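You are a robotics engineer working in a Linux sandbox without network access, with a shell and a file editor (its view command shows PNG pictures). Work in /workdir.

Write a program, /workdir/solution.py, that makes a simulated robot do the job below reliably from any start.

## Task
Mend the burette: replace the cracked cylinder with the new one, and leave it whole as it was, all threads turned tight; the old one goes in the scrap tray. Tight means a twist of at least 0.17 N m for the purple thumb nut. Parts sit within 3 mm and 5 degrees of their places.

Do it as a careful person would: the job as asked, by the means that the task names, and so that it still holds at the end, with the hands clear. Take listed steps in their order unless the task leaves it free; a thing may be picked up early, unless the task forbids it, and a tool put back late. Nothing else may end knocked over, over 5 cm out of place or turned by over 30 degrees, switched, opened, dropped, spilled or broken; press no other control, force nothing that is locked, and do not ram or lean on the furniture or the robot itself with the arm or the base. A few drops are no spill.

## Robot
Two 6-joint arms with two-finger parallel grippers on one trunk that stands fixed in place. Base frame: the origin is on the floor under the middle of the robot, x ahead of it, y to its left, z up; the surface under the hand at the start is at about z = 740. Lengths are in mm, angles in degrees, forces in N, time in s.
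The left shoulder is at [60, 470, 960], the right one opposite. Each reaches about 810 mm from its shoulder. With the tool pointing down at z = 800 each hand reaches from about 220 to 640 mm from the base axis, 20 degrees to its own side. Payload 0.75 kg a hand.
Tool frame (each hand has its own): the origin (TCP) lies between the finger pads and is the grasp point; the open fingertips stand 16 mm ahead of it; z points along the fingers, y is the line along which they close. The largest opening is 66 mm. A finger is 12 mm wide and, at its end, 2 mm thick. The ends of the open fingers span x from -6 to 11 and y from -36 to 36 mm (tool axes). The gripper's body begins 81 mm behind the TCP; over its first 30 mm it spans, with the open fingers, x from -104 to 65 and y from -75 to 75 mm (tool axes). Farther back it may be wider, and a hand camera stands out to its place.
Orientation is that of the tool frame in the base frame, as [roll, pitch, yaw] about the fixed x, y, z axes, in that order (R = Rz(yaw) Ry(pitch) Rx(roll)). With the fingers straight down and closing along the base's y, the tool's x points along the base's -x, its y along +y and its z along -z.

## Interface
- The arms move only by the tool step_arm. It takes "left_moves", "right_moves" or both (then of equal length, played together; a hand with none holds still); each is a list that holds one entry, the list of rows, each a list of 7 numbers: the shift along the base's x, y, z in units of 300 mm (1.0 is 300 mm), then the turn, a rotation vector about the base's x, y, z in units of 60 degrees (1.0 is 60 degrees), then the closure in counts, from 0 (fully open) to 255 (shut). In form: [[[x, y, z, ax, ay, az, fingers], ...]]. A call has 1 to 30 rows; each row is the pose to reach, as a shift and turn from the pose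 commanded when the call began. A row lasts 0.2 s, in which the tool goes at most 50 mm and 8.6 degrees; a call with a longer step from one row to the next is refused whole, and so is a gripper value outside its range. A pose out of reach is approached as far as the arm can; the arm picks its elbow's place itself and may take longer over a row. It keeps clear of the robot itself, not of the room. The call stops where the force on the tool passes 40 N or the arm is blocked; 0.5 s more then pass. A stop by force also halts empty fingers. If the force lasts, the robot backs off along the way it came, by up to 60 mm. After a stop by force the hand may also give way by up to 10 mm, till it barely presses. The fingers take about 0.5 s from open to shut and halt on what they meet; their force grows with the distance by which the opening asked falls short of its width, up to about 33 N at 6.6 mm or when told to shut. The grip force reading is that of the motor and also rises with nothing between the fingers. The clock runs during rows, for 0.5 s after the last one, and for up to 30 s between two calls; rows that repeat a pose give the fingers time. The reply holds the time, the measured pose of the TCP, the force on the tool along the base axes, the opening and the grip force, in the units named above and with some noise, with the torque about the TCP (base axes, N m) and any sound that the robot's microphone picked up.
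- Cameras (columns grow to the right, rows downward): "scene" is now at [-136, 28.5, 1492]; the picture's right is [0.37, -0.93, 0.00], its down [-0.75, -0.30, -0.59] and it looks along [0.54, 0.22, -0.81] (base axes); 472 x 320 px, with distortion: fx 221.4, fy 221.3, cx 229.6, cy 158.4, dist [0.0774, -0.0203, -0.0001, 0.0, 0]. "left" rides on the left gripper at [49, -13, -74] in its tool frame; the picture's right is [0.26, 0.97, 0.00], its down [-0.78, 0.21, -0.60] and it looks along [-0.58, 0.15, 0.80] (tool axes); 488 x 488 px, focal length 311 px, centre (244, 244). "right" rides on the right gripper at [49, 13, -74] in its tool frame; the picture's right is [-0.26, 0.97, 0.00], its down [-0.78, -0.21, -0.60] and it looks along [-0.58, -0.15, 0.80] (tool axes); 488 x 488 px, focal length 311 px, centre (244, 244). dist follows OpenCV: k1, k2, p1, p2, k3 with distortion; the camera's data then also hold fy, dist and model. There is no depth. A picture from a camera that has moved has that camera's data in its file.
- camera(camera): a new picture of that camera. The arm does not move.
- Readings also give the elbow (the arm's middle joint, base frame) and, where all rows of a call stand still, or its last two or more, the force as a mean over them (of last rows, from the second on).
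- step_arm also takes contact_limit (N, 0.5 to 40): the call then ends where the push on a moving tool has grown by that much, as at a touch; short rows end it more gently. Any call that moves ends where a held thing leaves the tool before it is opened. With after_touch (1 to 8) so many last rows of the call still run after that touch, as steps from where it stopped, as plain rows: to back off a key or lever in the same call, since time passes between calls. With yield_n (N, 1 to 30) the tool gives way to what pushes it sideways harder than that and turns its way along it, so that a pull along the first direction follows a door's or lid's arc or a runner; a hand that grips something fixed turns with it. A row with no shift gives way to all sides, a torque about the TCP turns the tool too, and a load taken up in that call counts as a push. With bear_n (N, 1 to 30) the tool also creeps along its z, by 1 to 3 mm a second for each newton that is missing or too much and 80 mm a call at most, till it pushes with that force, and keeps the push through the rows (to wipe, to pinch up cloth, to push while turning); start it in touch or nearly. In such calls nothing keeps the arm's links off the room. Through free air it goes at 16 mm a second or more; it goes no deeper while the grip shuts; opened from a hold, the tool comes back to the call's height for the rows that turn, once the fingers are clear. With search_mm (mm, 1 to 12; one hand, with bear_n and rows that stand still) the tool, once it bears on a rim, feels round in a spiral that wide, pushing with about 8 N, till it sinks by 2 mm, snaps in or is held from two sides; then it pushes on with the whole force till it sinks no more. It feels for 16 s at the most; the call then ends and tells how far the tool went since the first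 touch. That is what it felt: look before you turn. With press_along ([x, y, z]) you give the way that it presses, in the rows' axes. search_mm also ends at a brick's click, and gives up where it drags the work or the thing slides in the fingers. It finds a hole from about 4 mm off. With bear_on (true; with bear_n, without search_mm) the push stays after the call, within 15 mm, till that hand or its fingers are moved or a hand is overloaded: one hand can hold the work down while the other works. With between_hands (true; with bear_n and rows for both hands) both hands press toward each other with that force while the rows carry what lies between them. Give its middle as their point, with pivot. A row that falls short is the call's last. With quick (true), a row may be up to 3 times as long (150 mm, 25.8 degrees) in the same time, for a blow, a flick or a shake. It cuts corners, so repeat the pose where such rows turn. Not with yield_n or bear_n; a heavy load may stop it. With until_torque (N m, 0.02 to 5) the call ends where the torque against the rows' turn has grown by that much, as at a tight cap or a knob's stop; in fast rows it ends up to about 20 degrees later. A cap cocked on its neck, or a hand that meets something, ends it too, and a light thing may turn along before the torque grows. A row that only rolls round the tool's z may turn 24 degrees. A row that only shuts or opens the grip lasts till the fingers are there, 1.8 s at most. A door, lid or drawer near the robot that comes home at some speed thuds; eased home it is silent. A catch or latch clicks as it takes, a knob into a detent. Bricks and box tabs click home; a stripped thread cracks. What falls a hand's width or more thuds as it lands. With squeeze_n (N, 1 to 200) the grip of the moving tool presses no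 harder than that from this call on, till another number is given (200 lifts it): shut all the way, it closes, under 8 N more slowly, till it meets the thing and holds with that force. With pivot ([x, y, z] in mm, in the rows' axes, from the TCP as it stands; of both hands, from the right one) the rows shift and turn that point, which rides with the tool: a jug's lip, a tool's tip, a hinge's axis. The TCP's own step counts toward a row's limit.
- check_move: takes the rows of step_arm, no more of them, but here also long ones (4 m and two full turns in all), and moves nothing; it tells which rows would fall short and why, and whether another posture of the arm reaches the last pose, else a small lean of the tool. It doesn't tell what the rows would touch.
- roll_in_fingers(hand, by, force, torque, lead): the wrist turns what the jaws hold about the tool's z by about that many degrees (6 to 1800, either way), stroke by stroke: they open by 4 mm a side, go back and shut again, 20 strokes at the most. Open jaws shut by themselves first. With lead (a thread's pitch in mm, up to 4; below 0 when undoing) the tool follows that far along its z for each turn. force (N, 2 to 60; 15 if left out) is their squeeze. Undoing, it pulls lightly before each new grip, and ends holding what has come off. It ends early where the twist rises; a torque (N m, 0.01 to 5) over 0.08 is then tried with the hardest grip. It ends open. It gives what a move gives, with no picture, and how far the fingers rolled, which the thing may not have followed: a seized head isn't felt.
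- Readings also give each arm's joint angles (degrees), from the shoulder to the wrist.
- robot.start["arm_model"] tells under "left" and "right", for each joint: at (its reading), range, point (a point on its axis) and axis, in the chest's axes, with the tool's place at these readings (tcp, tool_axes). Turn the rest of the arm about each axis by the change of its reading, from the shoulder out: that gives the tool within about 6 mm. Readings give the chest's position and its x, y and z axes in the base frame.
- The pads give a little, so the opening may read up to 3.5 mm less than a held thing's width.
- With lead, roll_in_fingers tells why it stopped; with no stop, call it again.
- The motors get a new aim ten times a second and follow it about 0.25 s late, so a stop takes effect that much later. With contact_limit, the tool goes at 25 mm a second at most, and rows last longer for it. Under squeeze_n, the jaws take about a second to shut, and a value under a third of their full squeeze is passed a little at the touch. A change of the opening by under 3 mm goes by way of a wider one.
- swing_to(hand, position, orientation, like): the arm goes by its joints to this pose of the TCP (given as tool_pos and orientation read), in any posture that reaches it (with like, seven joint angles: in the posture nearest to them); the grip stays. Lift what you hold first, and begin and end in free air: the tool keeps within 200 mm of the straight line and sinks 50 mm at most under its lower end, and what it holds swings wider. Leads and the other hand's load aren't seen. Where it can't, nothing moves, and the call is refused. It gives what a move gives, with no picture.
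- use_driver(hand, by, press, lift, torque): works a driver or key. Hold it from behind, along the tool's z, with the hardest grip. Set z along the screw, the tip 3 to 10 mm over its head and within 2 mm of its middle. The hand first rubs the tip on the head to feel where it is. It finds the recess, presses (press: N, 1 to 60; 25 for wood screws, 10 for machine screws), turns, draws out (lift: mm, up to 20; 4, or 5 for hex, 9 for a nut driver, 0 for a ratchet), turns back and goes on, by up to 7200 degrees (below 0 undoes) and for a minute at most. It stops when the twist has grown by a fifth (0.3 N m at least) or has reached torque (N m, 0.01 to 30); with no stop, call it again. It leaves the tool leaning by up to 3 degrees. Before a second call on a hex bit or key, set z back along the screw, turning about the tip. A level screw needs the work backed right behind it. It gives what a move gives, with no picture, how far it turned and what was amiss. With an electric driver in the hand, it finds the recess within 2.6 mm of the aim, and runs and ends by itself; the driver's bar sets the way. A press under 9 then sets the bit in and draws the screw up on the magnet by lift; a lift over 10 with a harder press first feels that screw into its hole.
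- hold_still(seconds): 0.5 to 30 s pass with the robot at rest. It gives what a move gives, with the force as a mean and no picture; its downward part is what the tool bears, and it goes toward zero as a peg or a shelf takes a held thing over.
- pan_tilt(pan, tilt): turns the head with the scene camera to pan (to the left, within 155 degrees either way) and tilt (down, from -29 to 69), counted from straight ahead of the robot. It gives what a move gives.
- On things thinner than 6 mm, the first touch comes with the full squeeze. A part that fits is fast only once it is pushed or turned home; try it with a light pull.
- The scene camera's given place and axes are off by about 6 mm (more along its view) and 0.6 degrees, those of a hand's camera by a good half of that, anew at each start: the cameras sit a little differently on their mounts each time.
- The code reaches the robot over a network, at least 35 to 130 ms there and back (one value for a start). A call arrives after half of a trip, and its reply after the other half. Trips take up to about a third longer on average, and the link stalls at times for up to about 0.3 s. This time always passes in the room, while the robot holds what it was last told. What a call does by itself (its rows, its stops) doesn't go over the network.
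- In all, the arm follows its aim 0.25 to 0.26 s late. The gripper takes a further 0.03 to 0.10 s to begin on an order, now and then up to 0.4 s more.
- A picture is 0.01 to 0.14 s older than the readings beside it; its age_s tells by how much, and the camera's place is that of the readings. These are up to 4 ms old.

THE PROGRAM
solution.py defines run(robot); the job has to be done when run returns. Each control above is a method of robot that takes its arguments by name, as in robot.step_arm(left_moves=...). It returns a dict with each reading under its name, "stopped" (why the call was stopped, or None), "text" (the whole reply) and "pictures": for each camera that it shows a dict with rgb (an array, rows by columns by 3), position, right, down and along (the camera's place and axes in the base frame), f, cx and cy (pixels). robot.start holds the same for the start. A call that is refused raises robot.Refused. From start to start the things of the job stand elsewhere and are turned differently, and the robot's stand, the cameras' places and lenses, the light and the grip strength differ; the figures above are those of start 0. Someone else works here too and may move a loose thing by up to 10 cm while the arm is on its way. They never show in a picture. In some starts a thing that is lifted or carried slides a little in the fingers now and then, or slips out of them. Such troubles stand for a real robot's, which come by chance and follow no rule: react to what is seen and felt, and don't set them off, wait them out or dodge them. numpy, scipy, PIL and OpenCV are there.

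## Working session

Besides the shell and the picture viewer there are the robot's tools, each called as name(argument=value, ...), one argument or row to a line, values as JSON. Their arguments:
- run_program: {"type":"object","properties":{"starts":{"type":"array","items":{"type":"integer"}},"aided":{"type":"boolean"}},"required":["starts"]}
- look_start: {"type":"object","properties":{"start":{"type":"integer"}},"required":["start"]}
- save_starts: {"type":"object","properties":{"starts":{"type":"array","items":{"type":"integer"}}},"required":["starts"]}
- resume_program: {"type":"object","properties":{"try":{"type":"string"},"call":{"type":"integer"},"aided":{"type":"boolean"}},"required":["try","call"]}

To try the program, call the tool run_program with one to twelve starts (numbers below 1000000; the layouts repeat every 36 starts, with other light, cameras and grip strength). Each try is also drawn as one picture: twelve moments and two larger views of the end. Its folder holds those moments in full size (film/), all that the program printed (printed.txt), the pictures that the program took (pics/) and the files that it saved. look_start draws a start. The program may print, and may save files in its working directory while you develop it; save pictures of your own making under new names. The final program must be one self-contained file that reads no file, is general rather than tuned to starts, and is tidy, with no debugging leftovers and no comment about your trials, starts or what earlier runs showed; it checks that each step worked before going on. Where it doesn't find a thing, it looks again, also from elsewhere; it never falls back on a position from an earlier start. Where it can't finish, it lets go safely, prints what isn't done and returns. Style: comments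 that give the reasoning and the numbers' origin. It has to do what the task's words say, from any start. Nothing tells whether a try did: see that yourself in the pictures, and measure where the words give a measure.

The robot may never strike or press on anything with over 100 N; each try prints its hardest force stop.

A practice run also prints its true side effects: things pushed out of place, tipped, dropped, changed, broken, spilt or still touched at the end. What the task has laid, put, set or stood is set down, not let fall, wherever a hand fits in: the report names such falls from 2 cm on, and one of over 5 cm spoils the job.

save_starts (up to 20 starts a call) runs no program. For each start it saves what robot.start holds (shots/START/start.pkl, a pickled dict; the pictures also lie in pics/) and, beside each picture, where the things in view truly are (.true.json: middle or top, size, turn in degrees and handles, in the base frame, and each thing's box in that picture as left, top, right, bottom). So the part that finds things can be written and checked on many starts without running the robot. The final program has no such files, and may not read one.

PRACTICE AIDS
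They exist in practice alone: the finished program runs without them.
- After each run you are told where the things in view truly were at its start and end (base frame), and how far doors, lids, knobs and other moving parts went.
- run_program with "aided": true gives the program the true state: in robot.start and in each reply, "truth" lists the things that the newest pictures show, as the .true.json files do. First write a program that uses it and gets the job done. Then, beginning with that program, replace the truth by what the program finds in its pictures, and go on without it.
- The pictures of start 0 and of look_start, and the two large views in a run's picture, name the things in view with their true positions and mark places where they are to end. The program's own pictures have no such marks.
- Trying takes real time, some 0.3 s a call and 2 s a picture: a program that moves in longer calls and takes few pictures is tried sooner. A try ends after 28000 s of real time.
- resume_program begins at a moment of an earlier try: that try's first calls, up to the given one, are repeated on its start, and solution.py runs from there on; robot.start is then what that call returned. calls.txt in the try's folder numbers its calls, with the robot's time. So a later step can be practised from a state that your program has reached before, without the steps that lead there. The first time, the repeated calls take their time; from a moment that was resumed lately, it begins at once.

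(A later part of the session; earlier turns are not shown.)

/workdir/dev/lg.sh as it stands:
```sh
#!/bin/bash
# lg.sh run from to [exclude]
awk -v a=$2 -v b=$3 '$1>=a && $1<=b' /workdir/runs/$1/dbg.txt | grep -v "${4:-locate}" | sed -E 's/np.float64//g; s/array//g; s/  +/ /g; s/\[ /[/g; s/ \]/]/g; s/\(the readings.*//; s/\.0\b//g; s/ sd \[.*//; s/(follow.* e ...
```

```bash
cd /workdir; cat dev/src/40_arm.py; cat dev/hook.py
```

```text
# ---------------------------------------------------------------------------------------------
# The arms
# ---------------------------------------------------------------------------------------------

# Upper arm, forearm and wrist-to-TCP lengths, and the upper arm's crank, from the arm model.
LINKS = np.array([305.85, 300.0, 199.7])
CRANK = 11.23
LOWEST, HIGHEST = (-173, -102, CRANK + 7, -173, -103, -173), (173, 69, 175, 173, 124, 173)
# A joint stays put till its aim is this many degrees away (half the gap between slow sweeps up
# and down): its friction over its stiffness.
SLACK = np.array([0.15, 1.1, 0.44, 0.13, 0.2, 0.25])
# How far the true arm may differ from its readings: shift and turn of the whole arm, the joints'
# zeros, the give of shoulder and elbow under gravity, and the links' lengths.
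ERROR_SPREAD = np.r_[15, 15, 6, 0.4, 0.4, 3, 2, 2, 2, 4, 4, 3, 0.6, 0.6, 2, 2, 2]
# With the elbow straighter than this, the joints' friction reads as a force near the 40 N stop.
LEAST_BEND = 26.0
OPEN = 66.0
FINGERTIP = 16.0
# A finger's outline as the hand camera sees it, in the tool frame with y counted from the pad:
# far inner edge, tip, near outer edge, then its foot. Triangulated from pictures at three openings.
FINGER = np.array([(-28.2, 7.2, -55), (-2.2, 0, 16), (7.64, 0, 16), (7.64, 2.03, 16),
                   (17.3, 23.2, -32.5), (17.3, 60, -32.5), (-28.2, 60, -55)])


def finger(gap, side):
    return (FINGER + (0, gap / 2, 0)) * (1, side, 1)


class Arm:
    """One arm, moved in true coordinates.

    The readings are off by millimetres and degrees, so a Kalman filter learns their errors from
    every look at the burette. Friction is overcome by aiming each joint past its goal by its slack.
    """

    def __init__(self, robot, readings, side):
        self.robot, self.readings, self.side = robot, readings, side
        self.mirror = -1 if side == "left" else 1
        self.shoulder = np.array([60.0, -470.0 * self.mirror, 960.0])
        self.home = shift(290, -400 * self.mirror, 1040) @ DOWN  # out of the other arm's way and the scene camera's
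        self.forget_errors()
        self.mount = inv(self.read_pose()) @ View(robot.start["pictures"][side]).camera
        self.bias, self.slack = np.zeros(6), SLACK.copy()
        self.asked_gap = OPEN
        self.forget_aim()

    # -- kinematics

    def forward(self, joints, links=LINKS):
        waist, shoulder, elbow, twist, wrist, roll = joints
        return (pose(self.shoulder) @ turn("z", self.mirror * waist) @ turn("y", shoulder + CRANK) @ shift(z=links[0])
                @ turn("y", elbow - CRANK) @ shift(z=links[1]) @ turn("z", self.mirror * twist) @ turn("y", wrist)
                @ turn("z", self.mirror * roll) @ shift(z=links[2]))

    def backward(self, tool, links=LINKS):
        """Joint angles for a pose, elbow up; the arm is left straight where it can't reach."""
        upper, fore, hand = links
        wrist = apply(tool, (0, 0, -hand)) - self.shoulder
        bend = np.arccos(np.clip((wrist @ wrist - upper ** 2 - fore ** 2) / (2 * upper * fore), -1, 1))
        slant = np.arctan2(norm(wrist[:2]), wrist[2]) - np.arctan2(fore * np.sin(bend), upper + fore * np.cos(bend))
        slant, bend = np.degrees([slant, bend])
        rest = inv(turn("z", bearing(wrist)) @ turn("y", slant + bend)) @ tool
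        return np.array([self.mirror * bearing(wrist), slant - CRANK, bend + CRANK, self.mirror * bearing(rest[:, 2]),
                         tilt(rest), self.mirror * bearing(rest[2] * (-1, 1, 0, 0))])

    @staticmethod
    def leverage(joints):
        """How level upper arm, forearm and hand lie: their weights' pull goes with it."""
        return np.sin(np.radians([joints[1] + CRANK, joints[1] + joints[2], joints[1] + joints[2] + joints[4]]))

    def sag(self, joints):
        """How far the joints hang below their aims; fitted to readings all over the workspace."""
        upper, fore, hand = self.leverage(joints)
        return self.bias + (0, 1.2 * upper + 0.25 * (fore + hand), 0.5 * fore, 0, 0.4 * hand, 0)

    def joint_errors(self, joints, errors):
        upper, fore, _ = self.leverage(joints)
        return errors[6:12] + (0, errors[12] * upper, errors[13] * fore, 0, 0, 0)

    @staticmethod
    def stand(errors):
        """The error of the whole arm's place, with its turn about the middle of the workspace."""
        middle = shift(450, 0, 800)
        return middle @ from_six(errors[:6]) @ inv(middle)

    def true_pose(self, joints, errors):
        return self.stand(errors) @ self.forward(joints + self.joint_errors(joints, errors), LINKS + errors[14:17])

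    def overreach(self, tool):
        """By how many mm the wrist would lie too far from the shoulder; below 0 where the pose is in reach."""
        upper, fore, hand = LINKS + self.errors[14:17]
        bend = LEAST_BEND + self.errors[8] + self.errors[13]
        return (norm(apply(tool, (0, 0, -hand)) - apply(self.stand(self.errors), self.shoulder))
                - (upper + fore) * np.cos(np.radians(bend / 2)))

    def within_reach(self, tool, pivot=(0, 0, 10)):
        """The pose, leant outward about a point of the tool frame as little as it takes to reach it."""
        point = apply(tool, pivot)
        for _ in range(8):
            excess = self.overreach(tool)
            if excess < 0.05:
                break
            lever = apply(tool, (0, 0, -LINKS[2])) - point
            lean = unit(np.cross(lever, self.shoulder - point)) * min(np.degrees(excess / norm(lever)), 15)
            tool = pose(point) @ from_six(np.r_[0, 0, 0, lean]) @ pose(-point) @ tool
        return tool

    def solve(self, tool):
        """The readings at which the tool truly has this pose, or the nearest one in reach."""
        true = joints = self.backward(inv(self.stand(self.errors)) @ self.within_reach(tool), LINKS + self.errors[14:17])
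        for _ in range(2):
            joints = true - self.joint_errors(joints, self.errors)
        return joints

    def facing(self, point):
        """An upright frame at the point with its x away from the shoulder: there the wrist needs no roll."""
        return pose(point) @ turn("z", bearing(point - self.shoulder))

    def surface(self, gap):
        """Points on the fingers, and on the gripper's body and the camera, both made 6 mm larger than they are."""
        along, across, outward, side = grid(np.linspace(0, 1, 13), np.linspace(0, 1, 4), (0, 0.5, 1), (-1, 1)).T
        fingers = np.c_[-4 - 34 * along + (13 + 52 * along) * across, side * (gap / 2 + (2.5 + 40 * along) * outward),
                        FINGERTIP - 97 * along]
        body = grid(np.linspace(-110, 71, 13), np.linspace(-81, 81, 12), [-75])
        camera = grid(np.linspace(-36, 36, 7), np.linspace(-29, 29, 6), (-30, -10, 10))
        return np.vstack([fingers, body, apply(self.mount, camera)])

    # -- readings

    def call(self, control, **arguments):
        try:
            reply = getattr(self.robot, control)(**arguments)
        except self.robot.Refused as refusal:
            raise Trouble(f"{control} was refused: {refusal}") from refusal
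        self.readings.update(reply)
        return reply

    def read_pose(self):
        angles = self.readings[self.side + "_orientation"]
        return pose(self.readings[self.side + "_tool_pos"], Rotation.from_euler("xyz", angles, degrees=True).as_matrix())

    @property
    def joints(self):
        """From the pose, which is read more finely than the angles, unless the elbow is too straight for that."""
        read = np.delete(self.readings[self.side + "_joint angles"], 2)
        return self.backward(self.read_pose()) if read[2] > CRANK + 6 and read[4] > 5 else read

    @property
    def tool(self):
        return self.true_pose(self.joints, self.errors)

    @property
    def gap(self):
        return self.readings[self.side + "_finger_gap"]

    # -- the hand camera

    def look(self):
        view = View(self.call("camera", camera=self.side)["pictures"][self.side], self.tool @ self.mount)
        for side in (-1, 1):
            outline = view.project(finger(self.gap, side), self.mount).astype(np.int32)
            cv2.fillPoly(view.open, [outline], 0)
            cv2.polylines(view.open, [outline], True, 0, 11)
        keep_view(self, view)  #D
        return view

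    def calibrate_camera(self):
        """Find how the camera sits on the hand from the fingers' edges at two openings."""
        shots = []
        for gap in (20, OPEN):
            self.grip(gap)
            view = View(self.call("camera", camera=self.side)["pictures"][self.side], self.mount)
            points, across = [], []
            for side, (first, count) in itertools.product((-1, 1), ((0, 50), (1, 16), (3, 40))):
                start, end = finger(self.gap, side)[first:first + 2]
                points.append(start + np.linspace(0.12, 0.88, count)[:, None] * (end - start))
                across.append(np.tile(unit(view.project(end) - view.project(start))[::-1] * (side, -side), (count, 1)))
            shots.append((view, np.vstack(points), np.vstack(across)))
        firmness = np.diag(1 / np.array([3, 3, 3, 0.35, 0.35, 0.35]) ** 2) * 0.3
        six = np.zeros(6)
        for reach in (30, 20, 12, 6, 3, 2):
            found = [view.edges(view.project(points, self.mount @ from_six(six)), across,
                                np.tile((0.65, 0, 0), (len(points), 1)), reach) for view, points, across in shots]
            weight = np.concatenate([weight for _, weight in found])

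            def misses(six):
                return np.concatenate([((view.project(points, self.mount @ from_six(six)) - pixels) * across).sum(1)
                                       for (view, points, across), (pixels, _) in zip(shots, found)])
            for _ in range(5):
                miss = misses(six)
                slopes = np.column_stack([misses(six + 0.01 * axis) - miss for axis in np.eye(6)]) / 0.01
                weighted = slopes.T * weight / (1 + (4 * miss / reach) ** 2)
                six -= inv(weighted @ slopes + firmness) @ (weighted @ miss + firmness @ six)
        share = ((abs(miss) < 0.8) & (weight > 0)).mean()
        note("mount", self.side, six, share, (self.mount @ from_six(six))[:3, 3])  #D
        if share > 0.55:
            self.mount = self.mount @ from_six(six)
        return share > 0.55

    def forget_errors(self):
        self.errors, self.doubt = np.zeros(len(ERROR_SPREAD)), np.diag(ERROR_SPREAD ** 2)

    def locate(self, view, bodies, others=()):
        """Correct the arm's errors by where the fixed bodies show in the view. Tells whether they did."""
        joints, tool = self.joints, self.tool
        slopes = np.column_stack([to_six(inv(tool) @ self.true_pose(joints, self.errors + 0.01 * axis))
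                                  for axis in np.eye(len(self.errors))]) / 0.01
        spread = slopes @ self.doubt @ slopes.T + np.diag(np.array([0.1, 0.1, 0.1, 0.05, 0.05, 0.05]) ** 2)
        reach = np.clip(22 * np.sqrt(np.trace(spread[3:, 3:])), 12, 110)
        six, covariance, share, count = view.fit(bodies, tool, spread, others, reach)
        note("locate", self.side, "pic", view.number, six, "share %.2f" % share, count, "sd", np.sqrt(np.diag(covariance)))  #D
        if share < 0.6 or count < 60:
            return False
        gain = self.doubt @ slopes.T @ inv(spread)
        self.doubt -= gain @ (spread - covariance) @ gain.T
        seen = tool @ inv(from_six(six))
        self.errors += gain @ to_six(inv(tool) @ seen)
        if norm(six[3:]) > 1:  # too large a step to be linear
            self.errors += gain @ to_six(inv(self.tool) @ seen)
        view.camera = seen @ self.mount
        view.located = (joints, seen, covariance)  #D
        return True

    # -- moving

    def forget_aim(self):
        """The rows count from the pose last commanded, which isn't told: guess it from the readings."""
        self.aim = self.forward(self.joints - self.sag(self.joints))
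        self.lag_doubt = np.diag(np.r_[3, 3, 6, 0.4, 0.4, 0.4, 0.1 + 0.2 * SLACK, 0.03 + 0.15 * SLACK] ** 2)

    def aim_for(self, joints, ways=0):
        """The aim that brings the joints to these angles, going these ways (+1, -1, or 0 for at rest)."""
        return joints - self.sag(joints) + self.slack * ways

    def split(self, start, end):
        """Poses from some joint angles to others, a row apart: 50 mm and 8.6 degrees at most, or 24 for a mere roll."""
        widest = 23.7 if abs(end - start)[:5].max() < 1e-5 else 8.5
        for count in itertools.count(int(abs(end - start)[5] / 23.7) + 1):
            poses = [self.forward(joints) for joints in np.linspace(start, end, count + 1)]
            steps = (to_six(inv(one) @ other) for one, other in zip(poses, poses[1:]))
            if all(norm(step[:3]) < 40 and norm(step[3:]) < widest for step in steps):
                return poses[1:]

    def send(self, steps, **options):
        """Command (joint aims, opening) steps, split into rows that are short enough. Gives why it stopped, if it did."""
        poses, closures, last = [], [], self.backward(self.aim)
        for aim, self.asked_gap in steps:
            aim = np.clip(aim, LOWEST, HIGHEST)
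            rows = self.split(last, aim)
            poses += rows
            closures += [float(np.clip(255 * (1 - self.asked_gap / 65.5), 0, 255))] * len(rows)
            last = aim
        for first in range(0, len(poses), 30):
            rows = [[*((end[:3, 3] - self.aim[:3, 3]) / 300).tolist(), *(to_six(end @ inv(self.aim))[3:] / 60).tolist(), closure]
                    for end, closure in zip(poses[first:first + 30], closures[first:first + 30])]
            reply = self.call("step_arm", **{self.side + "_moves": [rows]}, **options)
            self.aim = poses[first + len(rows) - 1]
            if reply["stopped"]:
                self.forget_aim()
                return reply["stopped"]
        return None

    def grip(self, gap):
        """Ask for this opening; the fingers press with 5 N for each mm that they can't close."""
        return self.send([(self.backward(self.aim), gap)] * 2)

    def follow(self, path, free=True, before=()):
        """Lead the joints along a path; free tells that nothing hinders them, so their lag can be learnt."""
        start = self.joints
        ways = np.clip(np.diff([start, *path], axis=0) * len(path) / 0.06, -1, 1) ** 3
        # First take up the slack, and at the end let it go again: a joint left under strain creeps.
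        goals = [np.r_[start[:5], path[0][5]] if before else start, *path, path[-1], path[-1]]
        ways = [ways[0], *ways, ways[-1], 0]
        stopped = self.send([*before, *((self.aim_for(goal, way), before[-1][1] if before else self.asked_gap)
                                        for goal, way in zip(goals, ways))])
        travel = abs(self.joints - start)
        # What the error model leaves out grows with the way gone: about 0.3 mm in 10 degrees.
        self.doubt[:6, :6] += np.diag(np.array([0.1, 0.1, 0.1, 0.02, 0.02, 0.02]) ** 2) * (0.5 + travel[:5].max() + travel[5] / 100)
        if free and not stopped:
            self.learn_lag(self.joints - path[-1], ways[-2], travel[:5].max())
        note("follow", self.side, self.tool[:3, 3], "err", self.tool[:3, 3] - self.true_pose(path[-1], self.errors)[:3, 3], self.joints - path[-1], "F", self.readings[self.side + "_wrist_force"], "gap", self.gap, stopped or "")  #D
        if stopped:
            raise Trouble(f"the {self.side} arm was stopped: {stopped}")

    def learn_lag(self, miss, ways, travel):
        """A miss comes from a wrong idea of the aim, of a joint's sag or of its slack: a Kalman filter splits it."""
        def shifted(six):
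            return pose(six[:3]) @ self.aim @ from_six(np.r_[0, 0, 0, six[3:]])

        slopes = np.column_stack([self.backward(shifted(0.01 * axis)) - self.backward(self.aim) for axis in np.eye(6)]) / 0.01
        mix = np.c_[slopes, np.eye(6), -np.diag(ways)]
        # Each call lands about 0.35 mm and 0.13 degrees off by chance; a joint not led anywhere tells little.
        chance = slopes * np.repeat([0.35 ** 2, 0.13 ** 2], 3) @ slopes.T + np.diag((0.06 + self.slack * (1 - abs(ways))) ** 2)
        self.lag_doubt += np.diag(np.r_[np.zeros(6), 0.002 * SLACK, 0.0002 * SLACK]) * (0.5 + travel)
        gain = self.lag_doubt @ mix.T @ inv(mix @ self.lag_doubt @ mix.T + chance)
        self.lag_doubt -= gain @ mix @ self.lag_doubt
        change = gain @ miss
        self.aim, self.bias = shifted(change[:6]), self.bias + change[6:12]
        self.slack = np.clip(self.slack + change[12:], 0.3 * SLACK, 1.7 * SLACK)

    def line(self, start, end, speed=25):
        """Joint angles along the straight way between two true poses, at speed mm a row (5 rows a second)."""
        step = to_six(inv(start) @ end)
        rows = int(max(norm(step[:3]) / speed, norm(step[3:]) / 6)) + 1
        return [self.solve(between(start, end, (k + 1) / rows)) for k in range(rows)]

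    def move(self, goal, speed=25, free=True):
        self.follow(self.line(self.tool, goal, speed), free)

    def settle(self, goal, within=0.7):
        """Move, and correct till the readings are that near the goal."""
        goal = self.within_reach(goal)
        for _ in range(6):
            miss = to_six(inv(self.tool) @ goal)
            if norm(miss[:3] * (1, 1, 0.6)) < within and norm(miss[3:]) < within:
                break
            self.move(goal)

    def straining(self, lift):
        """The aim at which the tool strains upward by that many mm, or downward.

        The shoulder does it alone: the friction of a nearly straight elbow would read as a large force.
        """
        aim = self.aim_for(self.joints)
        aim[1] -= np.degrees(lift / norm((self.tool[:3, 3] - self.shoulder)[:2])) + np.sign(lift) * self.slack[1]
        return aim

    def stroke(self, roll, gap, lift):
        """Grip, strain up or down, and roll the wrist to this angle."""
        strained = self.straining(lift)
        self.send([(self.backward(self.aim), gap), (strained, gap), (np.r_[strained[:5], roll], gap)])

    def release(self, gap):
        """Stop straining, or the hand would jump, and open to this gap."""
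        rest = self.aim_for(self.joints)
        self.send([(rest, self.asked_gap), *[(rest, gap)] * 3])

    def wind_back(self, roll, gap, goal):
        """Stop straining, open, roll the wrist to this angle, and come to the goal's place and lean."""
        rest = self.aim_for(self.joints)
        self.follow([np.r_[self.solve(goal)[:5], roll]], before=[(rest, self.asked_gap), (rest, gap), (np.r_[rest[:5], roll], gap)])

# ---- dev hooks
import pickle, time as _time, glob as _glob, os as _os
np.set_printoptions(precision=2, suppress=True, linewidth=250)
_S = dict(log=[], views=[], t=0, n=0, truth=[], echo=False, pics=[], known={})
def note(*a):
    a = [round(float(x), 2) if isinstance(x, (float, np.floating)) else x for x in a]
    if _S['echo']: print(len(_S['log']), *a); return
    if _S.get('mute'): return
    with open('dbg.txt', 'a') as f: print(len(_S['log']), '%.0fs' % _S['t'], *a, file=f)
def keep_view(arm, view):
    view.number = _S['n']
    _S['views'].append(dict(n=_S['n'], call=len(_S['log']), side=arm.side, gap=arm.gap, mount=arm.mount, joints=arm.joints, guess=view.camera, view=view, truth=_S['truth']))
    for old in _S['views'][:-12]: _freeze(old)
def _freeze(old):
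    if old['view'] is not None:
        old.update({k: getattr(old['view'], k, None) for k in ('camera', 'drawn', 'located')}); old['view'] = None
def truth(name):
    return [(t['centre'], t['yaw'], t['tilt']) for t in _S['truth'] if name.replace('left ','').replace('right ','') in t['name'] and 'centre' in t]
class ReplayEnd(BaseException): pass
class Logged:
    def __init__(s, robot, replay=None):
        s.r = robot; s.old = None
        s.Refused = robot.Refused if robot else type('Refused', (Exception,), {})
        if replay:
            s.old = pickle.load(open(f'/workdir/runs/{replay[0]}/log.pkl', 'rb')); s.upto = replay[1]; s.start = s.old['start']
        else: s.start = robot.start
        _S['start'] = s.start
    def __getattr__(s, n):
        def g(**k):
            i = len(_S['log'])
            if s.old and i < s.upto:
                if i >= len(s.old['log']): raise ReplayEnd('end of log')
                n0, k0, o = s.old['log'][i]
                if n0 != n or set(k0) != set(k): raise ReplayEnd(f'replay diverged at {i}: {n0} {n}')
                o = {**o, 'pictures': {c: {**p, 'rgb': cv2.imdecode(s.old['pics'][_S['n'] + j], 1)} for j, (c, p) in enumerate(o['pictures'].items())}}
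            else:
                if s.r is None: raise ReplayEnd('end')
                o = getattr(s.r, n)(**k)
            _S['t'] = o.get('time', _S['t']); _S['truth'] = o.get('truth', []); _S['n'] += len(o.get('pictures', {}))
            if s.r: _S['pics'] += [cv2.imencode('.png', np.asarray(p['rgb']), [cv2.IMWRITE_PNG_COMPRESSION, 1])[1] for p in o.get('pictures', {}).values()]
            _S['log'].append((n, k, {**o, 'text': '', 'pictures': {c: {**p, 'rgb': None} for c, p in o.get('pictures', {}).items()}}))
            odd = {a: b for a, b in o.items() if a not in s.start and 'joints allow' not in a and a not in ('taken', 'truth', 'stops so far') and 'mean force' not in a}
            if odd or o['stopped']: note('REPLY', n, o['stopped'], odd)
            return o
        return g
_run = run
def run(robot):
    t = _time.time()
    try: _run(Logged(robot, globals().get('REPLAY')))
    except Exception:
        import traceback; note('CRASH', traceback.format_exc()); print('CRASH', traceback.format_exc().splitlines()[-1])
    finally:
        note('real', _time.time() - t, 'cpu', _time.process_time(), 'pics', _S['n'])
        for old in _S['views']: _freeze(old)
        pickle.dump(_S, open('log.pkl', 'wb'))
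```

```bash
cd /workdir; cat dev/src/10_geom.py dev/src/20_shapes.py
```

```text
import contextlib
import copy
import itertools

import cv2
import numpy as np
from numpy.linalg import inv, norm
from scipy.spatial.transform import Rotation


class Trouble(Exception):
    """A step did not work; the text says what was seen or felt."""


# ---------------------------------------------------------------------------------------------
# Poses: 4 x 4 matrices, in mm and degrees
# ---------------------------------------------------------------------------------------------

def pose(position=(0, 0, 0), rotation=np.eye(3)):
    result = np.eye(4)
    result[:3, :3], result[:3, 3] = rotation, position
    return result


def shift(x=0, y=0, z=0):
    return pose((x, y, z))


def turn(axis, degrees):
    """A turn about "x", "y" or "z"."""
    i, j = {"x": (1, 2), "y": (2, 0), "z": (0, 1)}[axis]
    result = np.eye(4)
    result[i, i] = result[j, j] = np.cos(np.radians(degrees))
    result[j, i] = np.sin(np.radians(degrees))
    result[i, j] = -result[j, i]
    return result


def from_six(six):
    """The pose of a shift and a rotation vector."""
    return pose(six[:3], Rotation.from_rotvec(six[3:], degrees=True).as_matrix())


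def to_six(frame):
    return np.r_[frame[:3, 3], Rotation.from_matrix(frame[:3, :3]).as_rotvec(degrees=True)]


def apply(frame, points):
    return np.asarray(points) @ frame[:3, :3].T + frame[:3, 3]


def between(start, end, part):
    return start @ from_six(part * to_six(inv(start) @ end))


def unit(vectors):
    return vectors / (norm(vectors, axis=-1, keepdims=True) + 1e-12)


def bearing(vector):
    return np.degrees(np.arctan2(vector[1], vector[0]))


def wrap(degrees):
    return (degrees + 180) % 360 - 180


def tilt(frame):
    """The angle of a frame's z axis from straight up."""
    return np.degrees(np.arccos(np.clip(frame[2, 2], -1, 1)))


def is_tipping(frame):
    """Whether a round part in this pose is neither on an end nor on its side."""
    return 5 < tilt(frame) % 90 < 85


def grid(*ranges):
    return np.stack(np.meshgrid(*ranges, indexing="ij"), -1).reshape(-1, len(ranges)).astype(float)


DOWN = turn("y", 180)  # fingers down, the hand camera on the robot's side of them


# ---------------------------------------------------------------------------------------------
# Shapes of the parts, measured in close pictures from several sides
# ---------------------------------------------------------------------------------------------

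# Colours as View gives them (brightness, magenta, warmth; the bare table is 1, 0, 0), for a
# solid's sides and for what faces up.
BARE = (1.0, 0.03, 0.0)
SLATE = ((0.6, 0.22, -0.04), (1.1, 0.45, -0.06))
BLACK = ((0.41, 0.13, -0.02), (0.54, 0.2, 0.02))
GRAPHITE = ((0.52, 0.2, 0.0), (0.6, 0.23, 0.0))
STEEL = ((0.66, 0.27, 0.0), (1.2, 0.42, 0.1))
WHITE = ((1.15, 0.35, 0.08), (1.5, 0.48, 0.1))
PURPLE = ((0.56, 0.7, -0.02), (1.03, 1.1, 0.0))
LEVER = ((0.7, 0.85, 0.0),) * 2
SHADE = ((0.3, 0.2, 0.0),) * 2
GLASS = ((1.22, 0.25, 0.04), (1.4, 0.35, 0.06))
BORE = (GLASS[0], GLASS[0])
ORANGE = ((0.82, 0.4, 0.75),) * 2
RED = ((0.9, 1.5, 1.1),) * 2

TABLE = 740.0         # the table top in the base frame; the heights below count from it
DECK = 28.0           # where the cylinder's foot sits on the burette
SEAT = 88.0           # the underside of the valve head
STUD_Y = 44.0         # the studs stand this far to either side of the piston
NUT_SEAT = 103.0      # the top of the valve head
THREAD = 6.0          # a nut comes free this much higher, at 1 mm a turn
STUD_TOP = 114.5
PISTON_TOP = 53.5
TRAY_FLOOR = 4.0
NUT_RADIUS, NUT_HEIGHT = 12.5, 15.0
TUBE_RADIUS, TUBE_HEIGHT = 15.0, 60.0


class Solid:
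    """A convex body between two level polygons. Without colours it only hides other bodies."""

    def __init__(self, lower, upper, low, high, colours, smooth=False):
        count = len(lower)
        lower, upper = np.c_[lower, np.full(count, low)], np.c_[upper, np.full(count, high)]
        this = np.arange(count)
        after = (this + 1) % count
        self.colours, self.corners = colours, np.vstack([lower, upper])
        # Faces: the sides, then the bottom, then the top.
        normals = unit(np.vstack([np.cross(lower[after] - lower, upper - lower), (0, 0, 1), (0, 0, 1)]))
        on_face = np.vstack([lower, lower[0], upper[0]])
        self.normals = normals * np.sign(((on_face - self.corners.mean(0)) * normals).sum(1))[:, None]
        self.offsets = (self.normals * on_face).sum(1)
        self.edge_from = np.vstack([lower, upper, lower])
        self.edge_to = np.vstack([lower[after], upper[after], upper])
        self.edge_faces = np.c_[np.tile(this, 3), np.r_[[count] * count, [count + 1] * count, (this - 1) % count]]
        self.edge_sharp = np.r_[[True] * (2 * count), [not smooth] * count]

    def hit(self, origin, rays):
        """How far along each ray it enters the body (inf for never), and that face's normal."""
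        slope = rays @ self.normals.T + 1e-12
        reach = (self.offsets - self.normals @ origin) / slope
        entries = np.where(slope < 0, reach, -np.inf)
        entry, leave = entries.max(1), np.where(slope > 0, reach, np.inf).min(1)
        return np.where((0 < entry) & (entry < leave), entry, np.inf), self.normals[entries.argmax(1)]

    def distance(self, points):
        """How far points lie outside the body; a little short of it beyond the corners."""
        return (points @ self.normals.T - self.offsets).max(-1)


def prism(outline, low, high, colours):
    return Solid(outline, outline, low, high, colours)


def block(half_x, half_y, low, high, colours, x=0, y=0):
    return prism(np.array([(1, 1), (-1, 1), (-1, -1), (1, -1)]) * (half_x, half_y) + (x, y), low, high, colours)


def rod(radius, low, high, colours, y=0, top_radius=None):
    angles = np.linspace(0, 2 * np.pi, 32 if radius > 8 else 16, endpoint=False)
    ring = np.c_[np.cos(angles), np.sin(angles)]
    return Solid(ring * radius + (0, y), ring * (top_radius or radius) + (0, y), low, high, colours, smooth=True)


def corners(shape):
    return np.vstack([solid.corners for solid in shape])


def surface(solid):
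    """Points on a solid's edges and underside, close enough that no stud gets between them."""
    rim = np.linspace(solid.edge_from, solid.edge_to, 8 if len(solid.corners) < 20 else 3)[:-1].reshape(-1, 3)
    return np.vstack([rim, rim[rim[:, 2] == rim[:, 2].min()] * (0.4, 0.8, 0)])


def moved(shape, y, z):
    result = copy.deepcopy(shape)
    for solid in result:
        solid.offsets = solid.offsets + solid.normals @ (0, y, z)
        solid.corners, solid.edge_from, solid.edge_to = (points + (0, y, z) for points in (solid.corners, solid.edge_from, solid.edge_to))
    return result


def distance(points, bodies):
    """How far points lie from the nearest of some (shape, pose) pairs."""
    nearest = np.full(np.shape(points)[:-1], np.inf)
    for shape, frame in bodies:
        local = apply(inv(frame), points)
        for solid in shape:
            nearest = np.minimum(nearest, solid.distance(local))
    return nearest


# Each shape has its origin in the middle of its underside; the studs lie along y.
BASE_SHAPE = [block(55.9, 63, 20.7, 26.9, SLATE), block(54.7, 61.8, 5, 20.7, WHITE), block(11.8, 82, 0, 2.9, WHITE),
              rod(10.3, 26.9, 38, BLACK), rod(10.7, 38, 51, WHITE), rod(10.7, 51, PISTON_TOP, WHITE, top_radius=8.2)]
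for stud_y in (-STUD_Y, STUD_Y):
    BASE_SHAPE += [rod(6.4, 26.9, SEAT - 1, STEEL, stud_y), rod(3, SEAT - 1, NUT_SEAT, None, stud_y),
                   rod(3.1, NUT_SEAT, STUD_TOP, (WHITE[1],) * 2, stud_y)]
HEAD_OUTLINE = np.array([(18, 50.6), (12.6, 56), (-12.6, 56), (-18, 50.6)])
HEAD_SHAPE = [prism(np.vstack([HEAD_OUTLINE, -HEAD_OUTLINE]), 0, NUT_SEAT - SEAT, GRAPHITE), rod(9.1, 15, 19.4, (GRAPHITE[1], STEEL[1])),
              block(11.5, 3.2, 19.4, 26.2, LEVER), block(21, 5, 2, 13, None), *(rod(3.5, 14, 15.01, SHADE, y) for y in (-STUD_Y, STUD_Y))]
NUT_SHAPE = [rod(NUT_RADIUS, 4.1, NUT_HEIGHT, PURPLE), rod(7, 0, 4.1, PURPLE), rod(3.1, -0.01, NUT_HEIGHT + 0.01, SHADE)]
TUBE_SHAPE = [rod(TUBE_RADIUS, 0, TUBE_HEIGHT, GLASS), rod(11, -0.01, TUBE_HEIGHT + 0.01, BORE)]
CRACKED_SHAPE = [*TUBE_SHAPE, rod(TUBE_RADIUS + 0.1, 3, 13, ORANGE)]
# The ink on a cylinder, as from and to (degrees from its front), height and thickness: ticks, then numerals.
SCALE = [*((-20 if tick % 2 else -31, -6, 13.7 + 6.6 * tick, 1) for tick in range(7)), (0, 10, 26.9, 4), (0, 22, 40.1, 4), (0, 22, 53.3, 4)]
WHOLE_SHAPE = BASE_SHAPE + moved(HEAD_SHAPE, 0, SEAT) + moved(NUT_SHAPE, STUD_Y, NUT_SEAT) + moved(NUT_SHAPE, -STUD_Y, NUT_SEAT)
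TRAY_SHAPE = [block(55, 50, 0, TRAY_FLOOR, RED), *(block(1.5, 50, 0, 28, RED, x=x) for x in (-53.5, 53.5)),
              *(block(55, 1.5, 0, 28, RED, y=y) for y in (-48.5, 48.5))]
# The leaflet leans back from its foot, which is its origin; the robot's own platform stands in the base frame.
LEAFLET_SHAPE = [Solid(*(np.array([(185, 215), (x, 215), (x, -215), (185, -215)]) for x in (0, 125)), 0, 265, None)]
PLATFORM = ([block(205, 600, 0, 835, None)], np.eye(4))
```

```bash
cd /workdir; cat dev/src/30_view.py
```

```text
# ---------------------------------------------------------------------------------------------
# Seeing
# ---------------------------------------------------------------------------------------------

def likeness(seen, expected):
    """How alike colours are, from 0 to 1. Brightness counts little: the hands cast shadows."""
    seen, expected = (np.concatenate([np.log(colour[..., :1] + 0.01), colour[..., 1:] / (colour[..., :1] + 0.01)], -1)
                      for colour in (np.asarray(seen), np.asarray(expected)))
    return np.exp(-0.5 * (((seen - expected) / ((0.4, 0.055, 0.1) + (0, 0.2, 0.25) * abs(expected))) ** 2).sum(-1))


class View:
    """A picture with the best guess of its camera's pose, and its colours relative to the table."""

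    def __init__(self, picture, camera=None):
        if camera is None:
            axes = np.column_stack([picture["right"], picture["down"], picture["along"]])
            camera = pose(picture["position"], Rotation.from_matrix(axes).as_matrix())
        self.camera, self.focal = camera, picture["f"]
        self.centre = np.array([picture["cx"], picture["cy"]]) - 0.5
        self.bend = picture["dist"][:2] if "dist" in picture else (0, 0)
        rgb = cv2.GaussianBlur(np.asarray(picture["rgb"], np.float32), (0, 0), 0.8) + 1
        # The table is the only large green thing, so it takes out brightness and colour cast.
        green = (rgb[..., 0] * rgb[..., 2] < 0.84 * rgb[..., 1] ** 2) & (rgb[..., 1] > 60)
        rgb /= np.median(rgb[green], 0) if green.sum() > 500 else np.array([118, 140, 124])
        red, green, blue = np.moveaxis(rgb, 2, 0)
        self.colour = np.dstack([rgb.mean(2), 2.5 * ((red + blue) / 2 - green), red - blue])
        self.open = np.zeros(red.shape, np.float32)  # 1 where neither frame nor finger is in the way
        self.open[4:-4, 4:-4] = 1
        self.rgb = picture["rgb"]  #D

    def project(self, points, camera=None):
        local = apply(inv(self.camera if camera is None else camera), points)
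        flat = local[..., :2] / np.maximum(local[..., 2:], 1)
        square = np.minimum((flat ** 2).sum(-1, keepdims=True), 3)
        return flat * (1 + self.bend[0] * square + self.bend[1] * square ** 2) * self.focal + self.centre

    def rays(self, pixels):
        flat = bent = (np.asarray(pixels) - self.centre) / self.focal
        for _ in range(4):
            square = (flat ** 2).sum(-1, keepdims=True)
            flat = bent / (1 + self.bend[0] * square + self.bend[1] * square ** 2)
        return np.c_[flat, np.ones(len(flat))] @ self.camera[:3, :3].T

    def on_level(self, pixels, height):
        rays, origin = self.rays(pixels), self.camera[:3, 3]
        return origin + rays * ((height - origin[2]) / np.minimum(rays[:, 2:], -1e-3))

    @staticmethod
    def sample(image, pixels):
        """Values between the pixels, 0 outside; OpenCV wants the places as a table under 32768 long."""
        flat = np.clip(pixels, -99, 9999).reshape(-1, 2).astype(np.float32)
        table = np.pad(flat, ((0, 1024 - len(flat) % 1024), (0, 0))).reshape(-1, 1024, 2)
        values = cv2.remap(image, table, None, cv2.INTER_LINEAR)
        return values.reshape(table.size // 2, -1)[:len(flat)].reshape(pixels.shape[:-1] + image.shape[2:])

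    def sees(self, pixels):
        return self.sample(self.open, pixels) > 0.99

    def trace(self, bodies, rays):
        """What each ray meets first among (shape, pose) pairs: how far off, and its colour."""
        nearest, colour = np.full(len(rays), np.inf), np.tile(BARE, (len(rays), 1))
        for shape, frame in bodies:
            origin, local = apply(inv(frame), self.camera[:3, 3]), rays @ frame[:3, :3]
            for solid in shape:
                reach, normals = solid.hit(origin, local)
                first = reach < nearest
                nearest[first] = reach[first]
                colour[first] = np.array(solid.colours)[(normals[first] @ frame[2, :3] > 0.75) * 1] if solid.colours else np.nan
        return nearest, colour

    def expect(self, bodies):
        """Note for each pixel how near the known bodies are there, and how well they or the table explain it."""
        rows, columns = self.open.shape
        depth, colour = self.trace(bodies, self.rays(grid(np.arange(1.5, rows, 4), np.arange(1.5, columns, 4))[:, ::-1]))
        coarse = np.c_[np.minimum(depth, 9999), colour].reshape(len(np.arange(1.5, rows, 4)), -1, 4).astype(np.float32)
        fine = cv2.resize(coarse, (columns, rows), interpolation=cv2.INTER_NEAREST)
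        explained = np.nan_to_num(likeness(self.colour, fine[..., 1:]), nan=0.5)
        self.known = np.dstack([self.open, fine[..., 0], explained]).astype(np.float32)

    def match(self, shape, frame, shifts=((0, 0, 0),)):
        """For each shift of a body: how much better it explains its pixels than what is known, and its share in sight.

        Its colour must also end at its outline, or any large patch of that colour would do.
        """
        pixels = self.project(apply(frame, corners(shape)))
        step = np.ptp(pixels, axis=0).max() / 14
        ranges = [np.arange(low - 2.5 * step, high + 3 * step, step) for low, high in zip(pixels.min(0), pixels.max(0))]
        rays = self.rays(grid(*ranges))
        depth, colour = self.trace([(shape, frame)], rays)
        inside = np.isfinite(depth + colour[:, 0])
        if inside.sum() < 10:
            return np.zeros(len(shifts)), np.zeros(len(shifts))
        around = cv2.dilate(inside.reshape(len(ranges[0]), -1).astype(np.uint8), np.ones((5, 5))).ravel() > np.isfinite(depth)
        depth[~inside], colour[~inside] = depth[inside].mean(), np.median(colour[inside], 0)
        points = (self.camera[:3, 3] + rays * depth[:, None])[inside | around] + np.array(shifts)[:, None]
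        colour, inside = colour[inside | around], inside[inside | around]
        pixels = self.project(points)
        free, known_depth, explained = np.moveaxis(self.sample(self.known, pixels), 2, 0)
        seen = (free > 0.99) & (apply(inv(self.camera), points)[..., 2] < known_depth + 5)
        gain = (likeness(self.sample(self.colour, pixels), colour) - explained) * seen
        share = seen[:, inside].mean(1)
        spill = np.maximum(gain[:, ~inside], 0).sum(1) / (seen[:, ~inside].sum(1) + 1)
        return gain[:, inside].mean(1) / np.maximum(share, 0.6) - spill, share

    def search(self, shape, rests, spots):
        """The likeliest few poses of a body that lies in one of the rests (poses over the origin) on one of the spots."""
        found = []
        colours = np.array([colour for solid in shape if solid.colours for colour in solid.colours])
        for rest in rests:
            pixels = self.project(spots + apply(rest, shape[0].corners.mean(0)))
            free, _, explained = self.sample(self.known, pixels).T
            likely = spots[(free > 0.99) & (likeness(self.sample(self.colour, pixels)[:, None], colours).max(1) > explained + 0.1)]
            # A body looks much the same within a fifth of the camera's height, so one drawing serves such a patch.
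            patches = np.round(likely * 5 / (self.camera[2, 3] - TABLE)) @ (1, 1e3, 1e6)
            for patch in (likely[patches == number] for number in np.unique(patches)):
                scores = self.match(shape, pose(patch.mean(0)) @ rest, patch - patch.mean(0))[0]
                found.append((scores.max(), pose(patch[scores.argmax()]) @ rest))
        found.sort(key=lambda entry: -entry[0])
        note("search", getattr(self, "number", ""), [(round(float(score), 2), frame[:3, 3]) for score, frame in found[:3]])  #D
        return [frame for score, frame in found[:6] if score > 0.15]

    def outline(self, bodies, others=(), spacing=3.0):
        """Points on the bodies' visible edges, the way across each edge, and the colour step there."""
        origin, points, tangents = self.camera[:3, 3], [], []
        for shape, frame in bodies:
            for solid in (solid for solid in shape if solid.colours):
                facing = (solid.normals @ apply(inv(frame), origin) > solid.offsets)[solid.edge_faces].sum(1)
                shown = (facing == 1) | ((facing == 2) & solid.edge_sharp)
                start, end = apply(frame, solid.edge_from[shown]), apply(frame, solid.edge_to[shown])
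                length = np.minimum(norm(self.project(end) - self.project(start), axis=1), 600)
                run = np.r_[0, np.cumsum(length)]
                at = np.arange(spacing / 2, run[-1], spacing)
                edge = np.searchsorted(run, at) - 1
                points.append(start[edge] + (end - start)[edge] * ((at - run[edge]) / length[edge])[:, None])
                tangents.append(unit(end - start)[edge])
        points, tangents = np.vstack(points), np.vstack(tangents)
        pixels = self.project(points)
        across = unit(self.project(points + 0.1 * tangents) - pixels)[:, ::-1] * (-1, 1)
        # An edge is of use where both sides keep their colour for 3 px, about twice the blur.
        everything = [*bodies, *others]
        sides = [self.trace(everything, self.rays(pixels + across * k))[1] for k in (-3, -0.6, 0.6, 3)]
        step = sides[2] - sides[1]
        keep = ((self.trace(everything, points - origin)[0] > 0.997) & (norm(step, axis=1) > 0.12)
                & (sides[0] == sides[1]).all(1) & (sides[2] == sides[3]).all(1))
        return points[keep], across[keep], step[keep]

    def edges(self, pixels, across, step, reach):
        """Where a colour step like the expected one lies within reach (px), and a weight for each."""
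        places = np.arange(-reach - 1.5, reach + 1.51, 0.5)
        line = pixels[:, None] + across[:, None] * places[:, None]
        along = across[:, None, ::-1] * (-1, 1)
        profile = sum(self.sample(self.colour, line + along * k) for k in (-1.5, 0, 1.5)) / 3
        rise, places = ((profile[:, 4:] - profile[:, :-4]) * unit(step)[:, None]).sum(2), places[2:-2]
        before, here, after = rise[:, :-2], rise[:, 1:-1], rise[:, 2:]
        # Over 2 px a blurred edge rises by a third of its step; more than that is no better.
        full = norm(step, axis=1) / 3
        worth = np.minimum(here, full[:, None]) * (here >= before) * (here > after) * self.sees(line[:, 3:-3])
        best = np.arange(len(pixels)), (worth * np.exp(-0.5 * (places[1:-1] / reach) ** 2)).argmax(1)
        peak = 0.25 * (before[best] - after[best]) / np.minimum(before[best] - 2 * here[best] + after[best], -1e-6)
        weight = (worth[best] > np.maximum(0.35 * full, 0.025)) * np.minimum(here[best] / 0.12, 1)
        return pixels + across * (places[1:-1][best[1]] + np.clip(peak, -0.5, 0.5))[:, None], weight

    def best_shift(self, pixels, across, step, reach):
        """The shift in the picture (px) at which the edges agree best, and how well they do."""
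        stride = max(1.5, reach / 16)
        blurred = cv2.GaussianBlur(self.colour, (0, 0), 0.6 * stride)
        some = slice(None, None, len(pixels) // 150 + 1)
        shifts = grid(*[np.arange(-16, 17) * stride] * 2)
        shifts = shifts[norm(shifts, axis=1) <= reach]
        places, half = pixels[some] + shifts[:, None], across[some] * (stride + 0.5)
        rise = self.sample(blurred, places + half) - self.sample(blurred, places - half)
        agreement = 2 * (rise * step[some]).sum(2) / ((rise ** 2).sum(2) / 0.7 + 0.7 * (step[some] ** 2).sum(1))
        seen = self.sees(places + half) & self.sees(places - half)
        score = ((np.maximum(agreement, 0) ** 2 - 0.1) * seen).mean(1) * (1 - 0.2 * (shifts ** 2).sum(1) / reach ** 2)
        return shifts[score.argmax()], score.max()

    def fit(self, bodies, anchor, spread, others=(), reach=12):
        """Move the bodies as one until their edges lie on the picture's.

        The move is a shift and turn in the anchor's frame, expected within the covariance
        `spread`. Gives that move, its covariance, and the share and number of the edge points in
        sight that were then found within a pixel or half a millimetre.
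        """
        def moving(six):
            return anchor @ from_six(six) @ inv(anchor)

        def outline(six):
            points, across, step = self.outline([(shape, moving(six) @ frame) for shape, frame in bodies], others)
            return apply(inv(moving(six)), points), across, step

        def settle(six, points, across, found, weight, tolerance):
            def misses(six):
                return ((self.project(apply(moving(six), points)) - found) * across).sum(1)
            for _ in range(4):
                miss = misses(six)
                slopes = np.column_stack([misses(six + 0.01 * axis) - miss for axis in np.eye(6)]) / 0.01
                weighted = slopes.T * weight / (1 + (miss / tolerance) ** 2)
                covariance = inv(weighted @ slopes + inv(spread))
                six = six - covariance @ (weighted @ miss + inv(spread) @ six)
            return six, covariance, misses(six)

        six = np.zeros(6)
        points, across, step = outline(six)
        if len(points) < 12:
            return six, spread, 0, 0
        pixels = self.project(points)
        found = pixels + self.best_shift(pixels, across, step, reach)[0]
        six = settle(six, points, across, found, self.sees(found), np.inf)[0]
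        for reaches in ((8, 6), (5, 3), (2, 1.5))[int(reach <= 20):]:
            points, across, step = outline(six)
            if len(points) < 12:
                return six, spread, 0, 0
            for near in reaches:
                found, weight = self.edges(self.project(apply(moving(six), points)), across, step, near)
                six, covariance, miss = settle(six, points, across, found, weight, near / 3)
        points = apply(moving(six), points)
        good = (weight > 0) & (abs(miss) < np.maximum(1, 0.5 * self.focal / norm(points - self.camera[:3, 3], axis=1)))
        self.drawn = getattr(self, "drawn", []) + [(self.project(points), good)]  #D
        return six, covariance, good.sum() / max(1, self.sees(self.project(points)).sum()), good.sum()


    def scale_bearing(self, foot, others):
        """The bearing of the scale on a cylinder that stands at this pose, or None if it is out of sight."""
        angle, height = grid(range(360), np.arange(9, 58, 0.5)).T
        outward = np.c_[np.cos(np.radians(angle)), np.sin(np.radians(angle)), 0 * angle]
        points = apply(foot, TUBE_RADIUS * outward + height[:, None] * (0, 0, 1))
        rays, pixels = points - self.camera[:3, 3], self.project(points)
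        seen = ((unit(rays[:, :2]) * outward[:, :2]).sum(1) < -0.3) & self.sees(pixels) & (self.trace(others, rays)[0] > 1)
        ink = sum((first <= wrap(angle)) * (wrap(angle) <= last) * (abs(height - level) <= thick / 2) / thick ** 0.5
                  for first, last, level, thick in SCALE)

        def streaks(values):
            """The unrolled wall less its local mean up and down: what shows through the glass is mostly upright."""
            wall = cv2.GaussianBlur(values.reshape(360, -1).astype(float), (5, 1), 1)
            return wall - cv2.blur(wall, (13, 1))

        seen, ink = seen.reshape(360, -1), streaks(ink)
        dark = np.clip(-streaks(self.sample(self.colour, pixels)[:, 0]), -0.1, 0.1) * seen
        inked = abs(ink).sum(1, keepdims=True) > 0
        scores = [(wall * ink).sum() / norm(ink) / np.hypot(norm(wall * inked), 0.5)
                  for wall in (np.roll(dark, -degrees, 0) for degrees in range(360))]
        self.scale = (np.argmax(scores), max(scores), dark)  #D
        note("ink", *self.scale[:2])  #D
        return np.argmax(scores) if max(scores) > 0.33 else None
```

```bash
cd /workdir; grep -n "put left thumb\|put valve\|TROUBLE" runs/025_start1005/dbg.txt | cut -c1-150; dev/lg.sh 025_start1005 245 300 "follow" 210
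```

```text
128:105 234s put left thumb nut 0.71 [315.   105.   740.01]
151:125 267s put valve head 1.2 [420. 240. 740.]
269:215 418s put valve head 2.58 [450.29  31.76 828.  ]
322:257 474s put left thumb nut 1.35 [449.2   75.75 849.  ]
383:301 528s TROUBLE the left thumb nut does not go down to its seat
385:302 529s put left thumb nut 1.49 [449.2   75.75 849.  ]
442:342 575s TROUBLE the left thumb nut does not go down to its seat
444:343 577s put left thumb nut 1.5 [449.2   75.75 849.  ]
508:390 633s TROUBLE the left thumb nut does not go down to its seat
510:391 634s put left thumb nut 1.51 [449.2   75.75 849.  ]
562:426 672s TROUBLE the left thumb nut does not go down to its seat
564:427 674s put left thumb nut 0.94 [315.   105.   740.01]
245 457s locate left pic 79 [-0.5 0.9 -0.3 0.4 0.3 -0.0] share 0.8 374
245 457s measure valve head pic 79 [0.0 -0.1 -0.1 0. -0. -0.0] share 0.8 209 [0.0 -0.1 87.8 0. -0. -0.0] []
245 457s route left thumb nut [((2.3), 'left', 6, ([449.2 , 75.7]))]
248 462s locate left pic 80 [0.2 -0.2 0.7 -0. 0.0 -0.0] share 0.7 131
248 462s measure left thumb nut pic 80 [-0.0 -0.3 -0.4 -0. -0. -0.] share 0.9 86 [-132.9 74.8 0.6 -0. -0. -90.] []
250 464s locate left pic 81 [-0.1 0.0 -0.0 -0.0 0.0 -0.0] share 0.9 54
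250 464s measure left thumb nut pic 81 [0.0 -0.0 -0.5 -0. -0. -0.] share 0.9 115 [-132.9 74.8 0.0 -0. -0. -90.] []
256 472s locate left pic 82 [-0.0 0.1 0.1 -0.0 -0. -0.0] share 0.8 26
256 472s measure left thumb nut pic 82 [-0.0 0.0 -0. 0. -0. 0.] share 0.9 135 [-132.9 74.8 0.0 0. -0. -90.] []
257 474s put left thumb nut 1.3 [449.2 75.7 849.]
259 478s locate left pic 83 [-1.2 0.2 -0.9 0.1 0.5 0.0] share 0.9 208
259 478s inhand left thumb nut pic 83 [0.1 -0.0 -0.1 0.0 0.7 -0.0] share 0.7 71 at [-0.6 44.2 137.2 -0.1 -0.3 -45.1] []
261 479s locate left pic 84 [0.2 -0.0 0.2 0.0 0.0 0.0] share 0.9 187
261 479s inhand left thumb nut pic 84 [0.0 -0.0 -0.2 -0. 0.3 -0.0] share 0.7 69 at [-0.3 43.7 118.4 0.0 0.2 -44.7] []
267 487s locate left pic 85 [-0.4 0.2 0.0 -0.0 -0.0 -0.0] share 0.9 184
267 487s inhand left thumb nut pic 85 [0.1 -0.0 0.0 -0.0 -0.0 -0.0] share 0.7 71 at [-0.3 44.1 117.6 0.1 0.1 -44.8] []
269 490s locate left pic 86 [0.1 -0.0 0.0 0.0 -0. -0.] share 0.9 199
269 490s inhand left thumb nut pic 86 [-0.0 0.0 -0.1 0.0 0.2 -0.0] share 0.7 72 at [-0.0 43.5 114.3 -0.0 -0.0 -44.8] []
272 493s locate left pic 87 [-0.1 0.1 0.0 -0.0 -0.0 -0.0] share 0.9 194
272 493s inhand left thumb nut pic 87 [0.0 -0.0 0.0 0.0 -0. -0.0] share 0.7 73 at [-0.4 44.4 117.5 -0.0 -0.0 -44.8] []
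273 493s locate left pic 88 [0.0 0.0 0.0 -0.0 -0.0 0.] share 0.9 197
273 493s inhand left thumb nut pic 88 [-0.0 0.0 0.0 -0. -0.0 -0.0] share 0.7 72 at [-0.3 44.3 117.5 -0.0 -0.0 -44.8] []
275 496s locate left pic 89 [-0.2 -0.1 -0.0 0.0 -0.0 0.0] share 0.9 195
275 496s inhand left thumb nut pic 89 [0.1 0.0 -0.1 0.0 0.0 -0.0] share 0.7 73 at [-0.1 43.6 114.1 -0.1 -0.1 -45.] []
281 504s locate left pic 90 [0.2 0.0 -0.1 0. 0.0 0.0] share 0.8 180
281 504s inhand left thumb nut pic 90 [-0.1 -0.0 0.1 -0.0 -0.1 -0.0] share 0.7 68 at [-0.0 44.1 117.9 0.0 -0.1 -45.0] []
282 504s locate left pic 91 [0.1 -0.0 0.0 -0. 0.0 0.0] share 0.9 183
282 504s inhand left thumb nut pic 91 [-0.0 0.0 -0.0 -0.0 -0.0 -0.0] share 0.7 68 at [0.0 44.1 117.9 0.0 -0.1 -45.0] []
284 507s locate left pic 92 [-0.0 -0.0 0.0 0.0 -0.0 -0.0] share 0.9 195
284 507s inhand left thumb nut pic 92 [0.1 0. -0.0 -0. 0.1 -0.0] share 0.7 73 at [-0.5 43.9 113.5 -0.0 0.0 -44.9] []
291 516s locate left pic 93 [0.0 -0.0 0.0 -0.0 0.0 -0.0] share 0.9 192
291 516s inhand left thumb nut pic 93 [-0.0 -0.0 0.0 0. -0. -0.0] share 0.7 72 at [-0.2 44.2 117.1 0.0 0.0 -44.9] []
292 516s locate left pic 94 [0.1 -0.0 0.0 -0.0 0.0 -0.] share 0.9 193
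292 516s inhand left thumb nut pic 94 [-0.0 0.0 0.0 -0. 0.0 -0.0] share 0.7 72 at [-0.1 44.1 117.1 0.0 0.0 -44.9] []
294 519s locate left pic 95 [-0.2 0.2 -0.0 0.0 -0.0 0.] share 0.9 195
294 519s inhand left thumb nut pic 95 [0.1 -0.1 -0.0 0.0 0.0 -0.0] share 0.7 73 at [0.1 43.6 114.2 -0.2 -0.2 -44.9] []
297 522s locate left pic 96 [-0.1 0.0 -0.0 -0.0 0.0 -0.] share 0.9 184
297 522s inhand left thumb nut pic 96 [-0.0 0.0 0.0 -0.0 0.0 -0.0] share 0.7 68 at [-0.0 43.6 118.0 -0.0 -0.1 -44.9] []
298 522s locate left pic 97 [0.0 -0.0 0. -0.0 0.0 -0.] share 0.9 183
298 522s inhand left thumb nut pic 97 [-0.0 0.0 0.0 0.0 -0.0 -0.0] share 0.7 67 at [0.0 43.6 118.0 -0.1 -0.2 -44.9] []
300 525s locate left pic 98 [0.2 -0.2 0.0 0.0 0.0 0.0] share 0.9 198
300 525s inhand left thumb nut pic 98 [-0.0 0.0 -0.1 -0.0 -0.0 0.] share 0.8 74 at [0.0 43.4 114.5 -0.1 -0.3 -45.2] []
```

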